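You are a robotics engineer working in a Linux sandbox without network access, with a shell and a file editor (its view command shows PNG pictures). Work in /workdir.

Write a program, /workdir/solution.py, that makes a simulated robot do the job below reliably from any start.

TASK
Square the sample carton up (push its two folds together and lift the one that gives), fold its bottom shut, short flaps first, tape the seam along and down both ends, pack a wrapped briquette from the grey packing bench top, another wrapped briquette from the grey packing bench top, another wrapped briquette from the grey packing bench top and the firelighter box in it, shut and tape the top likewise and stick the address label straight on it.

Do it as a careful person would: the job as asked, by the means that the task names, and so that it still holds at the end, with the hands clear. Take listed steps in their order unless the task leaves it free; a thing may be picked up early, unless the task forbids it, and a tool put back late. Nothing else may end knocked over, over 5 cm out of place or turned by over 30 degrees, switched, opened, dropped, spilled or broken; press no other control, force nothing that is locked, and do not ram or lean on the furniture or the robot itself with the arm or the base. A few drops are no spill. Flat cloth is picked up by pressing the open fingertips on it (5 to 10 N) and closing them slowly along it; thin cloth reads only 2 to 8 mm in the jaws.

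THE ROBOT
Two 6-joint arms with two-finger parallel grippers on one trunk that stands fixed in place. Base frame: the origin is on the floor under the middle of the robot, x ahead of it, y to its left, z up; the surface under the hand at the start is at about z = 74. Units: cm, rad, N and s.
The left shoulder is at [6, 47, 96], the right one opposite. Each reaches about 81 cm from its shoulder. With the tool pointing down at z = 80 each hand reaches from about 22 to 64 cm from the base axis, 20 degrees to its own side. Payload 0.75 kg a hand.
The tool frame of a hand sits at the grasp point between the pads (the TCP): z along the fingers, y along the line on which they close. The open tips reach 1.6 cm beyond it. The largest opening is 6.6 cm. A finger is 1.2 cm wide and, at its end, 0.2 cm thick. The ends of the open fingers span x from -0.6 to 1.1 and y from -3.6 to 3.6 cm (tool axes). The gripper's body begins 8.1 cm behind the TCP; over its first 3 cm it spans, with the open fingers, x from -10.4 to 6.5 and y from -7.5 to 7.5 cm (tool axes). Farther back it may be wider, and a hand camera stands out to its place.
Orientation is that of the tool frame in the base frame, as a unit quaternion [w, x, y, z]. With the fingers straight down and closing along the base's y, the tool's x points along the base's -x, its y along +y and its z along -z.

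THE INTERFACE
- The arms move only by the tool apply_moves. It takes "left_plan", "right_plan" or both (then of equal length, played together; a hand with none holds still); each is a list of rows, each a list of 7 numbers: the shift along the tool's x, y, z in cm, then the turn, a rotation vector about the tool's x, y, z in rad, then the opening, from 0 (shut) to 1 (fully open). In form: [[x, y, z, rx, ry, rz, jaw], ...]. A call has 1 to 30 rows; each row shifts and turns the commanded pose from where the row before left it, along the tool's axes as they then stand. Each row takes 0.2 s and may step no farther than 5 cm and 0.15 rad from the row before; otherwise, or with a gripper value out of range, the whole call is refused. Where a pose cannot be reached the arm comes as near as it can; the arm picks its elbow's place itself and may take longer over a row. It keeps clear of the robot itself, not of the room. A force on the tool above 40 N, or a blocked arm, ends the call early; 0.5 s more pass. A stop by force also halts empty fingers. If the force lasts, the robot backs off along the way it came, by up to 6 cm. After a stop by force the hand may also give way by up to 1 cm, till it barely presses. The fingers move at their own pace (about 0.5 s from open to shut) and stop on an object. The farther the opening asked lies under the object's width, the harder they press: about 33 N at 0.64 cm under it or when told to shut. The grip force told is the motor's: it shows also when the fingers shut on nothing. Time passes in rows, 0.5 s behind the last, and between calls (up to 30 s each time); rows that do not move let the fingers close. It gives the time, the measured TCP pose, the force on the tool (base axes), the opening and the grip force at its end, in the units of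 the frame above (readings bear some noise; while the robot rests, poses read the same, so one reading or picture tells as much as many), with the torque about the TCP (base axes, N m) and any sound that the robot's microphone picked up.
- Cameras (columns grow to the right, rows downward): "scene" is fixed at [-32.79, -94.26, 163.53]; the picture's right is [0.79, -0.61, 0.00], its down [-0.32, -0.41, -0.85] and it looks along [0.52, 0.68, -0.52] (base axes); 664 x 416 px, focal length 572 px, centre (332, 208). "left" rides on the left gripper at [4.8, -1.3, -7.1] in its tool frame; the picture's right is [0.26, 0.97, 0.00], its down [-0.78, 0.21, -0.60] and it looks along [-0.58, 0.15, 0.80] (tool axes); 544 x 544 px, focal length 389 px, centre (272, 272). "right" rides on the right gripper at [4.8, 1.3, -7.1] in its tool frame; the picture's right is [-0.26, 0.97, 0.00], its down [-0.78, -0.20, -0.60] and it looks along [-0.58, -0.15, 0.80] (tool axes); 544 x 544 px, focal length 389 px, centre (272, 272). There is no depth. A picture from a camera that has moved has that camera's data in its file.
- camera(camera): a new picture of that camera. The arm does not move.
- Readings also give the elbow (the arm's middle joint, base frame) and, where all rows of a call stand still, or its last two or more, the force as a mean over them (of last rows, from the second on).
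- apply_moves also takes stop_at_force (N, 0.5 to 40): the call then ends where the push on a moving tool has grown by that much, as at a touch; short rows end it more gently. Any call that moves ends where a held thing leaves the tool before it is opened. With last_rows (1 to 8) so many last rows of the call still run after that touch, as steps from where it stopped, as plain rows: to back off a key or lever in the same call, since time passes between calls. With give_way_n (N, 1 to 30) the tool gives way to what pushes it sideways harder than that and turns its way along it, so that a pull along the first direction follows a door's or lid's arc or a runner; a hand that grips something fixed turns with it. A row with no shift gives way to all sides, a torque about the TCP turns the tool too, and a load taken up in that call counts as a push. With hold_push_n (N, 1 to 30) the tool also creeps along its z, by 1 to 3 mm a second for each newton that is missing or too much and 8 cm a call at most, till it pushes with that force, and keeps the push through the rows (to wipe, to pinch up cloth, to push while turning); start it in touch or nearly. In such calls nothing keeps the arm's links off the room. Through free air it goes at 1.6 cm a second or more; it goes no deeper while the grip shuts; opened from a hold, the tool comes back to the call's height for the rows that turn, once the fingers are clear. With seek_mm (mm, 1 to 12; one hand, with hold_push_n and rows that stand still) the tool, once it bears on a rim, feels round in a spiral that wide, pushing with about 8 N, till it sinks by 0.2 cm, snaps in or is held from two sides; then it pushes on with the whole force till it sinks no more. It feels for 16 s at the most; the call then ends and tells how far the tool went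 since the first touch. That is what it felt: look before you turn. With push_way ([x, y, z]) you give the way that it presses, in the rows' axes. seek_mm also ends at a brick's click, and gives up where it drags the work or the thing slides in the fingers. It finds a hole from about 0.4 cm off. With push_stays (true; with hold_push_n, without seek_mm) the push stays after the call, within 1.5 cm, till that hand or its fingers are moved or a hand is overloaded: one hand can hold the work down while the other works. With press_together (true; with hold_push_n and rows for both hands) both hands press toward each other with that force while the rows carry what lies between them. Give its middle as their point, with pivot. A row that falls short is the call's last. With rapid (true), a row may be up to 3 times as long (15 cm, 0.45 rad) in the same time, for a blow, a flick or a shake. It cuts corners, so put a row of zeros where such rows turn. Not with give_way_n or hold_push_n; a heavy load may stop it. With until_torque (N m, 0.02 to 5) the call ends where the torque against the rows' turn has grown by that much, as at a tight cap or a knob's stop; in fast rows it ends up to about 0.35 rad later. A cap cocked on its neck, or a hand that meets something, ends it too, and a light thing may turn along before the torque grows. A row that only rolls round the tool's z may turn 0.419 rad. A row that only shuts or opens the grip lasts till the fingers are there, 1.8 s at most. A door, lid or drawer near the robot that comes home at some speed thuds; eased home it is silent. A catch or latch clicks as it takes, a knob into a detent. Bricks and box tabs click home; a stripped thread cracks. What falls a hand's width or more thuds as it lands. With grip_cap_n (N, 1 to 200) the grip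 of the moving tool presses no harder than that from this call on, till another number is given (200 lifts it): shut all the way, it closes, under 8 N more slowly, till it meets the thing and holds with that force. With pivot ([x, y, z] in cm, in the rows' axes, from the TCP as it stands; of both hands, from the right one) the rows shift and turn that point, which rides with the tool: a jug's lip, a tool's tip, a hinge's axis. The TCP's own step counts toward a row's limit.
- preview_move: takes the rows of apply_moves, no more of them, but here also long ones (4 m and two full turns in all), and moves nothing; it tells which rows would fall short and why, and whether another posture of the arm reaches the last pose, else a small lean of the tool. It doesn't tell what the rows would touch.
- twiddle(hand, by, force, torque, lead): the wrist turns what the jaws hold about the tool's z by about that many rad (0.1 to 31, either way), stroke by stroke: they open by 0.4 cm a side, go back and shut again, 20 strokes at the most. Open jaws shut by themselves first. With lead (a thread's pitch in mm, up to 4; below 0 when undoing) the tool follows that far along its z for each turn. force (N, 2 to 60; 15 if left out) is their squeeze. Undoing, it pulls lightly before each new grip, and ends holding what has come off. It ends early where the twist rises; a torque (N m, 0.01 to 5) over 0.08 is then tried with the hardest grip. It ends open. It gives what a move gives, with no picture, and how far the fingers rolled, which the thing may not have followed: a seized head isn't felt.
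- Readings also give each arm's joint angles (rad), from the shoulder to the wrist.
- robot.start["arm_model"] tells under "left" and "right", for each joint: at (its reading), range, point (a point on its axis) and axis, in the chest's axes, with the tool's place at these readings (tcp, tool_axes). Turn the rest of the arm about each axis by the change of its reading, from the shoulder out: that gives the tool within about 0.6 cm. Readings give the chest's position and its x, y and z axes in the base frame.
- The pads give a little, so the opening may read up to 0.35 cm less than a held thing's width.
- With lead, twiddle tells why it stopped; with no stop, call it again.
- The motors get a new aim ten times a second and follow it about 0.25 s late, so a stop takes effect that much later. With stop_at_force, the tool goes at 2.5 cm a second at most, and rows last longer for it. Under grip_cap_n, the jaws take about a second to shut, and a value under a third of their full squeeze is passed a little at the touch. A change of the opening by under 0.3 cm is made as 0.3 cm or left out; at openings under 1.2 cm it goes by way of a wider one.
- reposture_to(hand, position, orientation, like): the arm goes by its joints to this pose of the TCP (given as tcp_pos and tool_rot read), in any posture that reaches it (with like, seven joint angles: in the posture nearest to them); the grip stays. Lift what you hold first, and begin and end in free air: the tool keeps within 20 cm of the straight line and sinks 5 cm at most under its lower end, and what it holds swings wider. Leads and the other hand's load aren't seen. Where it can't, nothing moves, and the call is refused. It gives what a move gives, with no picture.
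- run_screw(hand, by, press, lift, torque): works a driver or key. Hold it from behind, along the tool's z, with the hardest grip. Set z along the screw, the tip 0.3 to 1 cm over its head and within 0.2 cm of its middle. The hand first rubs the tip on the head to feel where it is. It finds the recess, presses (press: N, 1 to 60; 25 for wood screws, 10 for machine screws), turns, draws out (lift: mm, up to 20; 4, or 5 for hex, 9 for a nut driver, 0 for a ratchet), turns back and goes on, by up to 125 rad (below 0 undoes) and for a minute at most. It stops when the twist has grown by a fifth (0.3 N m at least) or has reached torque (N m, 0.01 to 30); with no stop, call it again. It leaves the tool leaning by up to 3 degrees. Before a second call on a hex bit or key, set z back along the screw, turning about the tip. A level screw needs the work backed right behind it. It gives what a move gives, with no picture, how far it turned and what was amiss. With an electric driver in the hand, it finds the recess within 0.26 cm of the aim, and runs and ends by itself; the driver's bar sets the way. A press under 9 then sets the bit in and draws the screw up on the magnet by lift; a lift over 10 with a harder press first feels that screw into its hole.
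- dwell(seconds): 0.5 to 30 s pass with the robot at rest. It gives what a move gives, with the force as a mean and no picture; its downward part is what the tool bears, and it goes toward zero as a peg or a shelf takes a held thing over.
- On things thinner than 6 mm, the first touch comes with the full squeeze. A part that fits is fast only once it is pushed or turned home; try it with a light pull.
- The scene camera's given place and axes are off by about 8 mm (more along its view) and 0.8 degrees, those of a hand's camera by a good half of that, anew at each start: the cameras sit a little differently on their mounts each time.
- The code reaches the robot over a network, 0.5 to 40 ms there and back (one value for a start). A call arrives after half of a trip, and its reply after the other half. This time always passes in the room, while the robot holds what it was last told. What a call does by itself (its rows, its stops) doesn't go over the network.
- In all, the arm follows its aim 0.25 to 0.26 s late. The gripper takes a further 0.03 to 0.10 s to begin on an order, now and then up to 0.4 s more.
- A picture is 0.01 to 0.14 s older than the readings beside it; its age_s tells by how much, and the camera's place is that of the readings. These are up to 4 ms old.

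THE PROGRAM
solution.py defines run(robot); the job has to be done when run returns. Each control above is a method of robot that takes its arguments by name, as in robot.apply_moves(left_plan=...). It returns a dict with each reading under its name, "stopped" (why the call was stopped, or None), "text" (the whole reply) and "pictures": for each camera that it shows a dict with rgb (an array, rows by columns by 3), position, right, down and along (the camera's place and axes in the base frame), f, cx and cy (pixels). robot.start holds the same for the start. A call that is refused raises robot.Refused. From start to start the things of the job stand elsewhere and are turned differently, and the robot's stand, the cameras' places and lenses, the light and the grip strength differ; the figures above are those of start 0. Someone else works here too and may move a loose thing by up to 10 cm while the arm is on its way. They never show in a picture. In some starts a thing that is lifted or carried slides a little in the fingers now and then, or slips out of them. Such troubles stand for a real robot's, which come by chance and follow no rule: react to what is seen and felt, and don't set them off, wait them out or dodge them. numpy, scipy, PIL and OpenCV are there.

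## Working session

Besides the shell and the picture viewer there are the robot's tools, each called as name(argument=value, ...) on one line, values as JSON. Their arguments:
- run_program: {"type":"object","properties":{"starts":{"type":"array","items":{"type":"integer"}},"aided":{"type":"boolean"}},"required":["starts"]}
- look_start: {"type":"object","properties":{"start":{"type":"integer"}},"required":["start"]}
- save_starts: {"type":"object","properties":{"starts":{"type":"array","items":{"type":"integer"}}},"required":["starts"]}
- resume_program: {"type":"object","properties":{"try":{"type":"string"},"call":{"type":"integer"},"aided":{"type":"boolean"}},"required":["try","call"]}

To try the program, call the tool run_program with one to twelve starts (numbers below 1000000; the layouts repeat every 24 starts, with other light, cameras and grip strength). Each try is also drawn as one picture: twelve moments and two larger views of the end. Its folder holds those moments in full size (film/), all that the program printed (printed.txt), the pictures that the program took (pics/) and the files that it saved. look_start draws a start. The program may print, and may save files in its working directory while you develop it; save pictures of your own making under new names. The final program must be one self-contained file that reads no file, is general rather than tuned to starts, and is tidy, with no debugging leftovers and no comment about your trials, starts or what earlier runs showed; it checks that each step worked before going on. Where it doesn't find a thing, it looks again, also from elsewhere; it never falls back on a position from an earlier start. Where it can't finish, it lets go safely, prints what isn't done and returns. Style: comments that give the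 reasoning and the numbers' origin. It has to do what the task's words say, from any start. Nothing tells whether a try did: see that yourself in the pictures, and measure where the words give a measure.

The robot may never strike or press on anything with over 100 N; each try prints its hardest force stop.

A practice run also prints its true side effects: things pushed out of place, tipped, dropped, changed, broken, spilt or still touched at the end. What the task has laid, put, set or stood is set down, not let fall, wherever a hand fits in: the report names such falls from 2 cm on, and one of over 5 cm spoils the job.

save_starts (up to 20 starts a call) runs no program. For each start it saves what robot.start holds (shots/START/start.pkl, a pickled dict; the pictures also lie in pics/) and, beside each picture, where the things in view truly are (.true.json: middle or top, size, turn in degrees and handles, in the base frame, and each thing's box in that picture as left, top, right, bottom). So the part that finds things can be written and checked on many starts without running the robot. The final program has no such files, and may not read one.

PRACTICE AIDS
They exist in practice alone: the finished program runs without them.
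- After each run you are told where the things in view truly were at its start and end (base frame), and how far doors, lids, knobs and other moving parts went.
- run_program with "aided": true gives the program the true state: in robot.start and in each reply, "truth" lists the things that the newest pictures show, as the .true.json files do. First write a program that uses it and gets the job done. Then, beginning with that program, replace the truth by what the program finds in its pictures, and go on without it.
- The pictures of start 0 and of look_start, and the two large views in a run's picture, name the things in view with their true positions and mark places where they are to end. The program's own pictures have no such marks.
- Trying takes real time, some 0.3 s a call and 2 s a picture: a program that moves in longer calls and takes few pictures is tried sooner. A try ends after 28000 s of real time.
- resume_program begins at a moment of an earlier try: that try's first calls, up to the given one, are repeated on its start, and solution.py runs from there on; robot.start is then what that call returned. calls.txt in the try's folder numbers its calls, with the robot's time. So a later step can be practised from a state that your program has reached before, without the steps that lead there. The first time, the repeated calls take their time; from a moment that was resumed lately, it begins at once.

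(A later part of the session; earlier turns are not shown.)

```bash
cd /workdir && ls && wc -l src2/* && cat exp/o.py && cat src2/j_job.py
```

```text
build.py
calfit.py
calfit2.py
d2.py
dev.py
dry.py
dry0.py
ed.py
exp
go
lg.py
m
mk.py
mont.py
pics
py
runs
servo.py
shots
show.py
sim.py
simall
solution.py
src
src2
src2_old
start0
tmp
unf.py
   128 src2/a_geom.py
   177 src2/b_arm.py
   306 src2/c_bot.py
    72 src2/d_things.py
   189 src2/e_view.py
   204 src2/f_find.py
   147 src2/g_look.py
   175 src2/h_ways.py
   116 src2/i_hand.py
   491 src2/j_job.py
    65 src2/z_dev.py
  2070 total
ATTEMPTS=2;UPTO=9


# ----------------------------------------------------------------------------------------------
# The job, step by step. Each step begins from what is seen, so that it can be tried again.
# ----------------------------------------------------------------------------------------------

def apart(a, b):
    """How far two poses of the carton are apart: the shift plus the swing of its ends."""
    return norm((a.p - b.p)[:2]) + 15 * norm(a.x - b.x)


def sliding(start, goal, count=9):
    """Poses along the carton's straight way over the bench."""
    turn = bearing(goal.x) - bearing(start.x)
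    return [Pose(start.p + t * (goal.p - start.p), about(Z, t * turn) @ start.R)
            for t in np.linspace(0, 1, count)]


ATTEMPTS = 5
SQUARING_LEANS = list(itertools.product((23, 12), (12, 20, 28)))


class Job(Handler):
    def __init__(self, robot):
        super().__init__(robot)
        self.spot = None  # where the carton stands to be folded, taped and packed
        self.gun_home = None
        self.packed = []

    # -- making room

    def standing(self, up, spot=None):
        """The carton's pose at the work spot. Bottom up, it stands on its open top flaps."""
        spot = spot or self.spot
        return Pose(spot.p + (LID if up == TOP else LONG_HINGE + FLAP) * Z, axes(up * Z, x=spot.x))

    def choose_spot(self):
        """The work spot. At its best the seam points at the right shoulder, since that arm is stiff
        only lengthwise."""
        best, fixed = flat((38, 18), 63), self.boxes("carton", "robot", *GOODS)
        swing = vec(*itertools.product(range(-12, 13, 2), range(-14, 15, 2), (3, 7)))

        def worth(spot):
            plate = (spot @ (-28, 4.5, 0))[0] - PLATE  # where the gun's roll comes at the near end
            reach = 78.5 - norm((spot.p - self.arms["right"].shoulder)[:2])  # for folding flaps
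            return min(plate, reach, box_distance(spot @ swing, fixed).min() / 2, 3) - .02 * apart(spot, best)

        self.spot = max((flat((x, y), degrees) for x in range(max(34, int(self.front) + 10), 42)
                         for y in range(10, 29) for degrees in range(54, 73, 3)), key=worth)

    def slides(self, start, goal, ignore=GOODS):
        """Whether the flat carton's way is free. It passes under the robot's plate."""
        points = vec(*itertools.product(np.linspace(-18.5, 18.5, 11), [0], np.linspace(-12.7, 12.7, 9)))
        room = box_distance(np.array([pose @ points for pose in sliding(start, goal)]),
                            self.boxes("carton", "robot", *ignore)).min(1)
        return room.min() > min(room[0] - .1, 1)

    def squaring_room(self, pose, beat):
        carton = self.carton.at(pose)
        room = box_distance(carton.skewed(90).points(), self.boxes("carton", *GOODS)).min() - .7
        if room > beat:
            room = min(room, self.roomiest(SQUARING_LEANS, functools.partial(squaring_ways, carton), 1.3,
                                           beat, touch=("bench",), ignore=("carton", *GOODS))[0])
        return room

    def squaring_route(self):
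        """Poses from where the flat carton lies to the nearest place where it can be squared."""
        now = self.carton.pose
        # From these bearings both hands can take it on from there.
        most = self.squaring_room(now, -1) if 58 < bearing(now.x) < 98 else -1
        most, best = most + .9, [now] if most > -.4 else None
        places = [flat_carton(x, y, degrees).pose for x in range(33, 40) for y in range(12, 33, 2)
                  for degrees in (67, 74, 81, 88) if x > self.front + 8]
        # It may first be slid without turning: off what is in its way, into the right hand's reach.
        vias = [via for via in [now] + [Pose((x, y, now.p[2]), now.R) for x in range(29, 45, 3)
                                        for y in range(14, 41, 3)]
                if norm((via @ (-15, 0, -10) - self.arms["right"].shoulder)[:2]) < 69]
        for place in sorted(places, key=lambda place: apart(place, now)):
            room = self.squaring_room(place, most) if most < 1.3 else most
            for via in sorted(vias * int(room > most), key=lambda v: 2 * apart(v, now) + apart(v, place)):
                if self.slides(via, place) and self.slides(now, via):
                    most, best = room + .2, [now, place] if via is now else [now, via, place]
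                    break
        if best is None:
            raise Trouble("there is no place to square the carton")
        return best

    def clear(self, keep_out):
        """Move the goods out of the given boxes."""
        for name in sorted(GOODS, key=lambda name: self.things[name].p[1]):
            spheres = KINDS[name].spheres
            if (box_distance(self.things[name] @ spheres[:, :3], keep_out) < spheres[:, 3]).any():
                self.see(name, self.nearer_hand(name))
                self.shift(name, HANDS, self.places(name, self.things[name].p, keep_out))

    def drag(self, goal):
        """Slide the flat carton under the fingertips, as far as they get in one go.

        Turning it takes both hands, far apart.
        """
        now = self.carton.pose

        def way(hand, along, across, degrees, roll):
            spot = along * self.arms[hand].side, .9, across
            points = [pose @ spot for pose in sliding(now, goal, 5)]
            how = bearing(points[2] - self.arms[hand].shoulder), degrees, roll
            pull = 3 * unit(points[-1] - points[0])  # against the bench's friction
            return [poke(points[0] + 4 * Z, *how), poke(points[0], *how), poke(points[0], *how, -8 * Z),
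                    *[poke(p, *how, pull - 8 * Z) for p in points], poke(points[-1], *how, -8 * Z),
                    poke(points[-1], *how), poke(points[-1] + 4 * Z, *how)]

        def options(*alongs):
            return itertools.product(alongs, (0, -5, 5, -10), (10, 25, 40), (0, 90, -90))

        try:
            if norm(goal.x - now.x) > .05:
                hows = self.choose_pair("turn the carton", options(15), way, .7, poke=("carton", "bench"))
                ways = {hand: way(hand, *hows[hand]) for hand in HANDS}
            else:
                ways = self.plan("slide the carton", options(5, 0), lambda *how: {"left": way("left", *how)},
                                 .7, poke=("carton", "bench"))
        except Trouble:
            if apart(now, goal) < 5:
                raise
            return self.drag(sliding(now, goal)[5])
        self.begin(ways)
        self.note_carton(*map(self.carton.at, sliding(goal, now, 4)))
        self.go(step=.7, **{hand: way[1:] for hand, way in ways.items()})

    def make_room(self):
        self.gun_home = self.gun_home or self.things["tape gun"]
        self.choose_spot()
        for _ in range(6):
            self.see_carton()
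            route = self.squaring_route()
            swept = sum(map(sliding, route, route[1:]), route)
            self.clear([block(pose, (-20, -1, -14), (20, 9, 14)) for pose in swept]
                       + [block(route[-1], (-23, -1, -6), (0, 9, 6)),  # for the right fingers
                          block(self.spot, (-14, -15, 0), (14, 15, 9)),
                          block(self.gun_home, (-9, -9, -3), (25, 11, 3))])
            if len(route) == 1:
                return
            self.drag(route[1])
        raise Trouble("the flat carton does not slide to its place")

    # -- the carton

    def square(self):
        self.see_carton()
        if self.carton.skew < 80:
            before = self.carton
            ways = self.plan("square the carton", SQUARING_LEANS, functools.partial(squaring_ways, before),
                             1, -.6, touch=("bench",), ignore=("carton",))
            self.begin(ways)
            self.note_carton(*[before.skewed(skew) for skew in (88, 60, 30, 2)])
            self.go(step=.8, rest=5, **{hand: way[1:-6] for hand, way in ways.items()})
            self.go(step=.8, **{hand: way[-6:] for hand, way in ways.items()})
            self.see_carton()
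        if self.carton.skew < 80:
            raise Trouble("the carton does not stay square")

    def turning_ways(self, carton, up):
        if carton.up == up:
            degrees, options = 0, [(90 - 90 * up, slope, slope) for slope in (30, 20, 45, 55)]
        elif carton.up:
            degrees, options = -180, itertools.product((20, 0, 45, -20), (-40, -25), (40, 28, 50))
        else:
            degrees, options = 90, itertools.product((-90,), (35, 20, 50), (20, 5, -20))
        way = functools.partial(turning_way, carton, self.standing(up), degrees)
        both = self.choose_pair("turn the carton over", options, way, need=-.5, ignore=("carton",))
        return {hand: way(hand, *both[hand]) for hand in HANDS}

    def stand(self, up):
        """See that the carton stands at the work spot with this end up."""
        self.see_carton()
        if self.carton.up != up or apart(self.carton.pose, self.spot) > 3:
            self.recover()
            ways = self.turning_ways(self.carton, up)
            self.begin(ways)
            self.note_carton(self.carton.at(self.standing(up)), self.carton)
            self.go(step=1, **{hand: way[1:] for hand, way in ways.items()})
            self.see_carton()
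        if self.carton.up != up or apart(self.carton.pose, self.spot) > 5:
            raise Trouble("the carton does not stand where it was set")

    def bend(self, flaps, *degrees):
        """Note the angles that some upper flaps may now have, the likeliest first."""
        guesses = [copy.deepcopy(self.carton) for _ in degrees]
        for guess, angle in zip(guesses, degrees):
            guess.flaps[guess.up][list(flaps)] = angle
        self.note_carton(*guesses)

    def fold_short(self, end):
        """Fold the short flaps in and crease them: if they spring back to under 79 degrees, their
        sides bar the long flaps. Only a bend to 135 degrees, held for a while, or more does that."""
        def way(hand, *how):
            return short_flap_way(self.carton, 1 if hand == "left" else 3, *how)

        self.stand(end)
        options = itertools.product((125, 117, 109, 102), (135, -135, 110, -110))
        hows = self.choose_pair("fold the short flaps", options, way, 1, -1, ignore=("carton",))
        self.follow({hand: way(hand, *hows[hand]) for hand in HANDS}, step=.7)
        self.bend((1, 3), 62, 0)
        self.see_carton()
        if min(self.carton.flaps[end][1::2]) < 40:
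            raise Trouble("a short flap has stayed up")
        for i in (1, 3):
            self.crease(i)

    def crease(self, i):
        # The empty carton's flaps are pinched right against their walls. Over the goods they dip
        # only so far, and are held there instead.
        empty = self.carton.up == BOTTOM
        stages = [(1.5, 6, OPEN)] + ([(1.5, -3.8, OPEN), (.8, -3.8, 3), (.15, -3.8, 0)] if empty else
                                     [(1.5, -2, OPEN), (-.2, -3.7, OPEN)])
        ways = self.plan("crease a flap", [(1,), (-1,)],
                         lambda way_round: {"left": crease_way(self.carton, i, way_round, stages)},
                         need=-1.5, touch=("carton",))
        self.follow(ways, step=.7, rest=4)
        for seconds in (1,) if empty else (20, 20):
            self.wait(seconds)
        self.go(step=.7, left=ways["left"][-2:0:-1] + ways["left"][1::-1])
        self.bend([i], 84)

    def long_flap(self, hand):
        """The number of the long flap on this hand's side."""
        return 2 * int((self.carton.pose.y @ self.carton.lid.y > 0) == (hand == "left"))

    def swing_long(self, flaps, goal, seconds):
        """Swing the long flaps {hand: number} to `goal` degrees.

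        The creases take 6 to 9 N, under which the arms give way by centimetres. So the force is
        sent along with each aim, and corrected by how far the hand lags. If the right hand has no
        flap, it backs the carton from the other side.
        """
        carton, way = self.carton, np.sign(goal)
        options = list(itertools.product((0, 20, -20, 35, -35, 50, -50, 62, -62), (0, 180, 90, -90)))
        ways, hows, extra = {}, {}, {hand: np.zeros(3) for hand in flaps}
        for hand, i in flaps.items():
            hows[hand] = self.choose("fold a long flap", options,
                                     lambda *how: {**ways, hand: hook_way(carton, i, goal, *how)},
                                     .7, -1.5, touch=("carton",))
            ways[hand] = hook_way(carton, i, goal, *hows[hand])
        wall = carton.flap(carton.up, 2 - flaps["left"], 0)

        def backing(along, depth, turn, degrees, roll, out=0.0, force=0.0):
            return poke(wall @ (0, -.8 - out, -depth) + along * carton.pose.x,
                        bearing(carton.pose.x) + turn * np.sign(wall.y @ carton.lid.y), degrees, roll,
                        force * wall.y)

        if "right" not in flaps:
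            options = itertools.product((-5.5, -7.5, -9.3), (2, 4), (35, 50, 25, 70), (55, 70, 45, 35),
                                        (0, 90, -90, 180))
            hows["right"] = self.choose("back the carton", options,
                                        lambda *how: {"right": [backing(*how, 2.5), backing(*how)]},
                                        .1, -1, poke=("carton",))
            ways["right"] = [backing(*hows["right"], out) for out in (2.5, 2.5, 0, 2.5)]
        self.begin(ways)
        self.go(**{hand: ways[hand][1:3] for hand in HANDS})
        self.bend(flaps.values(), .55 * goal, .3 * goal, 0, -42)
        aims, done = {hand: ways[hand][2] for hand in flaps}, 0
        count = math.ceil(max(abs(goal - carton.flaps[carton.up][list(flaps.values())])) / 8)
        for _ in range(2 * count + 4):
            if max(norm(self.lag(hand)) for hand in flaps) < 1.1:
                done += 1
            if done > count + 1:
                break
            for hand, i in flaps.items():
                degrees = np.interp(done, (0, count), (carton.flaps[carton.up][i], goal))
                extra[hand] += self.needed_force(hand, 15) - aims[hand].push[:3]
                aims[hand] = hook(carton, i, way, degrees, *hows[hand], min(4 * done, 7))
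                aims[hand].push[:3] += extra[hand]
            if "right" not in flaps:
                aims["right"] = backing(*hows["right"], 0, -.9 * aims["left"].push[:3] @ wall.y)
            self.go(step=.7, **aims)
        else:
            raise Trouble("a long flap is stuck")
        self.wait(seconds)
        self.go(step=.7, **{hand: ways[hand][-1] for hand in HANDS})

    def fold_long(self, end):
        """Held flat for 25 s, a long flap springs back only to 52 degrees. From 45 degrees on, one
        open hand can press both down."""
        self.stand(end)
        if min(self.carton.flaps[end]) < -15:  # they hang over the walls that are to be backed
            self.swing_long({hand: self.long_flap(hand) for hand in HANDS}, 30, .5)
            self.see_carton()
        for i in map(self.long_flap, HANDS):
            # Across the seam the right arm is so soft that its fingers would leap over the edge.
            if self.carton.flaps[end][i] < 44:
                self.swing_long({"left": i}, 92, 25)
                self.see_carton()
            if self.carton.flaps[end][i] < 44:
                raise Trouble("a long flap has not folded")

    def open_top(self):
        self.stand(TOP)
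        self.swing_long({hand: self.long_flap(hand) for hand in HANDS}, -85, .5)
        self.see_carton()
        if max(self.carton.flaps[TOP][::2]) > -25:
            raise Trouble("a long flap has not opened out")

    # -- taping

    def hold_seam(self):
        """Press both long flaps down with the right hand's open fingers, near its end of the seam."""
        lid = self.carton.lid

        def ways(degrees):
            return {"right": [Aim(placed(lean(lid.x, degrees), HEEL, lid @ (-8, 0, up)), gap, -force * Z)
                              for up, gap, force in ((9, OPEN, 0), (3, OPEN, 5), (0, 4.6, 10), (0, 4.6, 17))]}

        self.follow(self.plan("hold the flaps", [(48,), (52,)], ways, ignore=("carton",)), step=.7)
        self.bend((0, 2), 90, 55)
        if norm(self.lag("right")) > 2:
            raise Trouble("the flaps do not go down")

    def hold_side(self):
        """Press the carton on the bench beside the gun's lane, so that the roller cannot push it."""
        lid = self.carton.lid

        def ways(along, turn, degrees, roll):
            return {"right": [poke(lid @ (along, -6.2, up), bearing(lid.x) + turn, degrees, roll, -force * Z)
                              for up, force in ((3.5, 0), (.5, 0), (.5, 19))]}

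        options = itertools.product((-4, -7), (60, 45, 30), (40, 50), (0, 45, -45, 90, -90))
        with self.keeping_out(block(lid, (-24, -3.5, -6), (20, 3.5, 32))):
            chosen = self.plan("hold the carton", options, ways, .6, -1, touch=("carton",))
        self.follow(chosen, step=.7)

    def gun_hold(self, pose):
        """The hold on the gun, off by the few degrees that keep the wrist's roll from its ends."""
        turn, = self.choose("grasp the tape gun", [(0,), (4,), (-4,), (8,), (-8,)],
                            lambda turn: {"left": grasp_way(pose, twisted(GUN_HOLD, turn))},
                            .8, ignore=("tape gun",), touch=("bench",))
        return twisted(GUN_HOLD, turn)

    def take_gun(self):
        """Hold the gun over the seam. Gives its pose in the hand, as the other hand's camera sees it."""
        if "left" not in self.held:
            self.see("tape gun", "left")
            self.pick("left", "tape gun", self.gun_hold(self.things["tape gun"]))
            self.held["left"] = "tape gun", self.gun_hold(self.gun_home), self.gun_home
        lid, in_hand = self.carton.lid, GUN_HOLD.pose.inv()
        self.follow({"left": gun_way(lid, in_hand, READY)})
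        view = self.look("right", lid @ (9, 0, 18), lid @ (-26, -3, 17))
        self.check_hold("left")
        view.mask(load=False)
        in_hand = fit_held_gun(view, self.where("left"), in_hand)
        self.burden("left", "tape gun", Aim(in_hand.inv()))
        return in_hand

    def roll_tape(self, in_hand, track):
        way = functools.partial(gun_way, self.carton.lid, in_hand)
        self.begin({"left": way(track + AWAY)})
        self.check_hold("left")
        self.go(step=.7, left=way(track))
        self.check_hold("left")
        # Pressing on the wall twists the gun between the pads: the roller drops by 11 times what
        # they part. Too low, the tape roll would meet the carton's edge before the blade cuts.
        up = TAIL + self.lag("left")[2] + 11 * (self.opening("left") - TAPE_GUN.width)
        self.go(step=.7, left=way([(END, min(up, -4), *track[-1][2:])]))
        # Tilting the gun back brings its blade onto the tape, at about 42 degrees.
        for tilt in range(53, 30, -3):
            self.go(step=.7, left=way([(END, min(up, -4), tilt, -3, 0)]))
            if "snap" in self.heard:
                break
        self.go(step=.7, rest=3, left=way(AWAY))
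        self.go(step=1, right=[self.aim("right"), self.aim("right") + 6 * Z])

    def tack(self, end):
        """One hand cannot hold the flaps shut and keep out of the gun's lane as well. So a first
        piece of tape, over the seam's far half, holds them for the long one."""
        self.stand(end)
        in_hand = self.take_gun()
        self.hold_seam()
        self.roll_tape(in_hand, TACK)
        self.see_carton()
        if min(self.carton.flaps[end][::2]) < 80:
            raise Trouble("the tape does not hold the flaps")

    def tape(self, end):
        self.stand(end)
        in_hand = self.take_gun()
        self.hold_side()
        self.roll_tape(in_hand, STRIP)
        self.put("left", self.gun_home)
        self.note_carton(self.carton)
        if not taped(self.see_carton(), self.carton.lid):
            raise Trouble("the tape is not all along the seam and down both ends")

    # -- packing

    def pack(self, n):
        """Only the left hand reaches into the carton; the right lays out for it what is too far."""
        waiting = [name for name in (GOODS[:3] if n < 3 else GOODS) if name not in self.packed]
        name = max(waiting, key=lambda name: self.things[name].p[1] if name in self.things else -99)
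        self.stand(TOP)
        ways = functools.partial(packing_ways, self.carton.lid, n)
        # Inside the carton the gripper's mount has to lean out over a long wall.
        rooms = [self.roomiest([(hold, 90), (hold, -90)], ways, 1, -.3, poke=("bench", "carton"))
                 for hold in all_holds(name, ((20, 3), (15, 2.5), (20, 2.5), (15, 2)), [0])]
        options = [option for _, option in sorted(rooms, key=lambda found: -found[0]) if option]

        def first_fit(pose):
            return next((option for option in options if self.fits("left", name, pose, option[0])), None)

        self.see(name, self.nearer_hand(name))
        if not first_fit(self.things[name]):
            self.shift(name, HANDS, (place for place in self.places(name, vec(29, 0, 0), [])
                                         if first_fit(place - .7 * Y) and first_fit(place + .7 * Y)))
            self.see(name, "left")
        if not first_fit(self.things[name]):
            raise Trouble(f"the left hand cannot take the {name}")
        hold, way_round = first_fit(self.things[name])
        way = ways(hold, way_round)["left"]
        self.pick("left", name, hold)
        self.follow({"left": way}, step=1, turn=.05, rest=3)
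        self.check_hold("left")
        self.let_go("left", .8)
        self.packed.append(name)
        self.go(step=1, left=[way[-1].pose.back(4), way[0].pose])
        self.note_carton(self.carton)

    # -- the label

    def label(self):
        self.see_carton()
        self.see("label", self.nearer_hand("label"))
        label, lid = self.things["label"], self.carton.lid

        def laying(hand, way_round, turn, across):
            # The leaflet shows it lengthwise on one long flap; this keeps 1 cm to the edge.
            return {hand: laying_way(lid @ flat((0, across), turn, 0), way_round)}

        options = [(hand, way_round, turn, across) for hand in HANDS[::-1] for way_round in (-1, 1)
                   if self.rate({hand: peeling_way(label, way_round)}, touch=("label",))[0] > 0
                   for turn in (0, 180) for across in (3, -3)]
        hand, way_round, turn, across = option = self.choose("take the label", options, laying, .5, -.5,
                                                             touch=("carton",))
        way = peeling_way(label, way_round)
        self.begin({hand: way})
        self.go(step=.7, rest=2, **{hand: way[1]})
        self.grip(hand, 0)
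        self.go(step=.5, **{hand: way[2:]})
        self.burden(hand, "label", nip(Pose(), way_round))
        way = laying(*option)[hand]
        self.begin({hand: way})
        self.go(step=.5, rest=2, **{hand: way[1:-3]})
        self.burden(hand)
        self.go(rest=3, **{hand: way[-3]})
        self.go(step=.5, **{hand: way[-2:]})

    def press_label(self):
        lid = self.carton.lid
        view = self.look("left", lid.p, lid @ (0, 8, 25))
        label = STUCK_LABEL.find([view], norm((MAP - lid.p)[..., :2]) < 8)
        if label is None:
            raise Trouble("the label is not to be seen on the carton")

        def ways(turn):
            return {"left": [Aim(placed(lean(turn * label.x, 0), BALL, label @ (along, 0, up)), gap, -force * Z)
                             for along, gap in ((0, 0), (0, 5.4), (2.3, 2), (4.6, 5.4), (-2.3, 2), (-4.6, 5.4))
                             for up, force in ((2.5, 0), (.5, 0), (.5, 12), (.5, 12), (.5, 12), (.5, 0), (2.5, 0))]}

        self.follow(self.plan("press the label on", [(1,), (-1,)], ways, touch=("carton",)), step=.7)

    # -- the whole

    def steps(self):
        def shut(end, name):
            return [(f"fold the {name}'s short flaps", self.fold_short, end),
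                    (f"fold the {name}'s long flaps", self.fold_long, end),
                    (f"tack the {name} shut", self.tack, end), (f"tape the {name}", self.tape, end)]

        return [("find the things", self.survey), ("make room", self.make_room),
                ("square the carton", self.square), *shut(BOTTOM, "bottom"),
                ("turn the carton over and open its top", self.open_top),
                *[(f"pack the {name}", self.pack, n) for n, name in enumerate(GOODS)],
                *shut(TOP, "top"), ("lay the label on", self.label), ("press it on", self.press_label)]

    def attempt(self, what, step, *args):
        for _ in range(ATTEMPTS):
            try:
                step(*args)
                return True
            except (Trouble, self.robot.Refused) as trouble:
                print(f"Trying to {what}: {trouble}.")
                with contextlib.suppress(Trouble, self.robot.Refused):
                    self.recover()
        return False
```

```bash
cd /workdir && cat src2/h_ways.py
```

```text
# ----------------------------------------------------------------------------------------------
# Ways of the hands on the carton. All angles are in degrees.
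# ----------------------------------------------------------------------------------------------

BALL = FINGER[0, :3] * vec(1, 0, 1)  # the middle of the shut fingertips' round end
TOE, HEEL = vec(-.3, 0, 1.6), vec(.8, 0, 1.6)  # the tips' edges; the heel is on the camera's side


def lean(toward, degrees):
    """Tool axes with the fingers leaning from straight down, and the camera underneath."""
    return axes(toward * sin(degrees) - Z * cos(degrees), y=np.cross(Z, toward))


def poke(point, toward, degrees, roll, force=(0, 0, 0)):
    """The aim that has the shut fingertips at a point."""
    return Aim(placed(lean(heading(toward), degrees) @ about(Z, roll), BALL, point), 0, force)


def squaring_ways(carton, *first_leans):
    """Each hand sets both fingertips against a fold; the right fold is the one that gives.

    The creases keep only a little over half of a bend, so the carton is rocked onto its lower
    crease and pushed on to 156 degrees. Each stage is the skew, then (along, up, lean) for each
    hand. The fingers taper by 20 degrees, so at that lean their side is upright.
    """
    def rocked(skew, rock, left, right, spare=.2):
        return (skew, (LENGTH * (cos(rock) - .5) + spare, LENGTH * sin(rock) + .2, left),
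                (-LENGTH / 2 - WIDTH * cos(skew - rock) - spare, WIDTH * sin(skew - rock) - .7, right))

    fold, up = LENGTH / 2 + WIDTH / 2 * cos(carton.skew), max(WIDTH * sin(carton.skew) - .7, .1)
    stop = (fold + .6, .05, 0)
    stages = [(180, (fold + .9, 5, 0), (-fold - 1.2, up + 5, 0)), (180, stop, (-fold - 1.2, up, 0)),
              (5, stop, (-16.3, .1, 0)), (20, stop, (-14.9, 6, 0)), (36, stop, (-13.9, 9.5, 0)),
              rocked(53, 8, 30, 18), rocked(80, 18, 40, 30), rocked(100, 23, 48, 35),
              rocked(116, 26, 48, 35), rocked(126, 36, 50, 40), rocked(136, 46, 52, 45),
              *[rocked(90 + rock, rock, 52, 48) for rock in (56, 66, 56, 41, 25)],
              rocked(100, 10, 50, 40), rocked(92, 2, 50, 40, 2.5), rocked(98, 8, 50, 40, 4)]
    middle, x = flat(carton.pose.p, 0).p + .35 * Z, carton.pose.x
    return {hand: [Aim(placed(lean(-side * x, max(tilt, first)), TOE,
                              middle + along * x + up * Z), OPEN)
                   for along, up, tilt in (stage[side] for stage in stages if stage[0] > carton.skew)]
            for hand, side, first in zip(HANDS, (1, -1), first_leans)}


def turning_way(carton, goal, degrees, hand, spin_, first, last):
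    """One hand's part in lifting the carton between its short walls and rolling it to `goal`.

    The open fingertips press with 10 N, enough for the packed carton's 4.5 N. They stand `spin_`
    round from the walls' level, and rock on the wall from the `first` slope to the `last`, which
    keeps the hand above the bench at both ends.
    """
    side, start, up = 1 if hand == "left" else -1, carton.pose, about(X, spin_) @ Z
    rest, outline = rotvec(goal.R @ (start.R @ about(X, degrees)).T), carton.at(Pose()).points()

    def hold(pose, t, out=0.0, force=0):
        slope = first + (last - first) * t
        R = axes(-side * X * cos(slope) - up * sin(slope), x=-up)
        on_wall = placed(R, TOE if slope > 0 else HEEL, side * (LENGTH / 2 + BOARD + out) * X)
        return Aim(pose @ on_wall, OPEN, -side * force * pose.x)

    way = [hold(start, 0, 2.5), hold(start, 0), hold(start, 0, force=10)]
    for t in np.linspace(0, 1, max(abs(degrees) // 15, 2) + 1):
        pose = Pose(start.p + (goal.p - start.p) * t, rot(rest * t) @ start.R @ about(X, degrees * t))
        lift = BENCH + 1.7 - (pose @ outline)[:, 2].min()
        if abs(degrees) > 90:  # the gripper's mount swings through underneath
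            lift = max(lift, BENCH + 14 * min(1, 1.5 - t) - pose.p[2])
        way.append(hold(pose + lift * Z, t, force=10))
    return way + [hold(goal, 1, force=10), hold(goal, 1), hold(goal, 1, 2.5)]


def short_flap_way(carton, i, most, roll):
    """Push a short flap in, halfway up, and follow it back. The hand steepens as the flap dips."""
    inward = bearing(carton.wall(i)[0].y)
    way = [poke(carton.flap(carton.up, i, a) @ (0, -.8, 4), inward, np.interp(a, (0, most), (50, 151 - most)), roll)
           for a in (-25, 0, 20, 45, 70, 90, 101, most, 101, 90, 70, 50)]
    return way + [way[-1].pose.back(4) + 3 * Z]


def crease_way(carton, i, way_round, stages):
    """The jaws astride a short wall, the inner one on its flap. Stages: (inward, up, opening).

    Leaning by 11 degrees lifts the gripper's mount over the long flap.
    """
    frame = carton.wall(i)[0]
    R = axes(-Z, y=way_round * frame.y) @ about(Y, -11)
    crease = frame.p + SHORT_HINGE * Z - 1.6 * unit(R[:, 0] * vec(1, 1, 0))
    return [Aim(placed(R, (TOE + HEEL) / 2, crease + inward * frame.y + up * Z), gap)
            for inward, up, gap in stages]


def hook(carton, i, way, degrees, slant, roll, force=0):
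    """The shut fingers lie over a long flap's edge to draw it in (way 1) or out (-1).

    They meet an upright flap with their slope, so that part of the force goes down into the bench
    and the light carton does not slide. `slant` turns them in that slope's plane.
    """
    ahead, bent = way * carton.wall(i)[0].y, way * degrees
    slope = min(np.interp(bent, (-40, 0, 50, 90), (0, 38, 38, 22)), 38 if way > 0 else 25)
    tilt, between = slope - (24 if roll % 180 else 20), max(slope - bent, 0)  # the fingers' tapers
    R = about(ahead * cos(slope) - Z * sin(slope), slant) @ lean(-ahead, tilt) @ about(Z, roll)
    flap = carton.flap(carton.up, i, degrees)
    off = .65 + (FLAP - 5.8) * math.tan(math.radians(min(between, 45)))
    point = flap @ (0, -BOARD / 2 - way * off, 5.8) - 5.5 * carton.pose.x  # where both hands reach
    return Aim(placed(R, BALL, point), 0, force * (way * flap.y * cos(between) - flap.z * sin(between)))


def hook_way(carton, i, goal, slant, roll):
    now, way = carton.flaps[carton.up][i], np.sign(goal)
    aims = [hook(carton, i, way, a, slant, roll) for a in (now - 18 * way, *np.linspace(now, goal, 9))]
    return [Aim(aims[0].pose + 4 * Z, 0), *aims, aims[-1].pose + 8 * Z]


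def packing_ways(lid, n, hold, way_round):
    """The goods go side by side across the floor, which leaves the short flaps room to dip.

    Upright, the gripper's rail fits only over the middle 6 cm. So the briquettes go down there and
    are swung along the floor, each pushing the one before on. Stages: (along, up, roll).
    """
    down, there = (((2, 3.5, 0), (5.5, 2.6, 20)), ((-1.5, 3.2, 0), (3.8, 2.6, 10)),
                   ((-3.5, 3.2, -8), (-.3, 2.3, 0)), ((-5.8, 4, -20), (-5.8, 3, -20)))[n]
    return {"left": [Aim(lid @ Pose((along, 0, up - 2 * LID), about(Y, -roll) @ about(Z, way_round)) @ hold.pose, 0)
                     for along, up, roll in ((down[0], 20, down[2]), down, there)]}


# The gun is held across the handle, next to its head, which is as near as the fingers get to its
# weight (3.5 N). The roller's radius is 1.15 cm.
GUN_HOLD = Aim(Pose((6, 0, 1), lean(-X, -3)), 5.5)
GUN_ROLLER, GUN_MIDDLE = vec(23.1, -3.7, 0), vec(11.5, 1, 0)
# The roller's tracks, as (along the seam, above its height on the lid, the gun's tilt ahead, force
# along, force up). Tape sticks from about 5 N on. Unrolling it makes the roller trail by over 1 cm,
# so it is lifted well past each edge before it presses again.
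END = LENGTH / 2 + BOARD + 1.15
TO_FAR_WALL = ((10, 0, 15, 1.5, -7), (13.5, 0, 18, 1.5, -2), (14.5, .5, 30, 1, 0), (14, .5, 72, 1, 0),
               (13.6, -2, 75, 0, -1), (END, -2, 75, 0, -1), (END, -2, 75, -6, -1), (END, -3.5, 75, -6, -1))
READY = ((9, 9.5, 15, 0, 0), (9, 9, 15, 0, 0))
TACK = ((-1, 4, 25, 0, 0), (-1, 0, 25, 0, 0), (-1, 0, 25, 0, -7), *TO_FAR_WALL)
STRIP = ((-14.7, 4, -35, 0, 0), (-14.2, -6.8, -35, 0, 0), (-END, -6.8, -35, 0, 0), (-END, -6.8, -35, 6.5, 0),
         (-END, -1.2, -35, 6, 1), (-12.6, -1.2, -35, 0, 1), (-12.8, 1.6, -20, 0, 1), (-8.3, 1.3, 5, 1, 0),
         (-8.3, 0, 5, 1, 0), (-8.3, 0, 5, 1, -7), *TO_FAR_WALL)
TAIL = -7.2  # the roller's height that gives the leaflet's 5 cm of tape down the far wall
AWAY = ((16, TAIL, 45, 0, 0), (20, 9, 45, 0, 0))


def gun_way(lid, in_hand, track):
    """The left hand's way for a track of the roller; in_hand is the gun's pose in the tool frame."""
    way = []
    for along, up, tilt, push, lift in track:
        gun = placed(about(lid.y, tilt) @ axes(lid.y, x=-Z), GUN_ROLLER, lid @ (along, 0, up + 1.15))
        tool = gun @ in_hand.inv()
        aim = Aim(tool, 0, push * lid.x + lift * Z, in_hand @ GUN_ROLLER)
        aim.push += Aim(tool, 0, 3.5 * Z, in_hand @ GUN_MIDDLE).push
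        # The pads twist by 3.5 degrees for each N m.
        aim.pose = tool.turned(about(lid.y, .035 * aim.push[3:] @ lid.y), tool.p)
        way.append(aim)
    return way


def nip(label, way_round, along=0.0, up=0.0, slope=20, gap=None):
    """The fingertips above and below a label's pose, 1 cm in from its end."""
    R = axes(label.x * cos(slope) - Z * sin(slope), y=way_round * Z)
    return Aim(placed(R, (TOE + HEEL) / 2, label @ (along - 4.7, 0, up)), gap)


def peeling_way(label, way_round):
    return [nip(label, way_round, -2.8, 1, gap=3), nip(label, way_round),
            *[nip(label, way_round, *at, gap=0) for at in ((0, 2.5), (-1, 4), (-3, 6), (-5, 9))]]


def laying_way(label, way_round):
    """The label hangs by 34 degrees, so its far end sticks first; the hand swings down round that."""
    return [*[nip(label, way_round, *at, gap=0) for at in
              ((1.7, 10), (1.7, 6.5), (1.5, 5), (.7, 3.5, 22), (.2, 2, 25), (0, 1, 27))],
            *[nip(label, way_round, *at, 27, 1.2) for at in ((0, 1.3), (-5.3, 1.3), (-6, 5))]]
```

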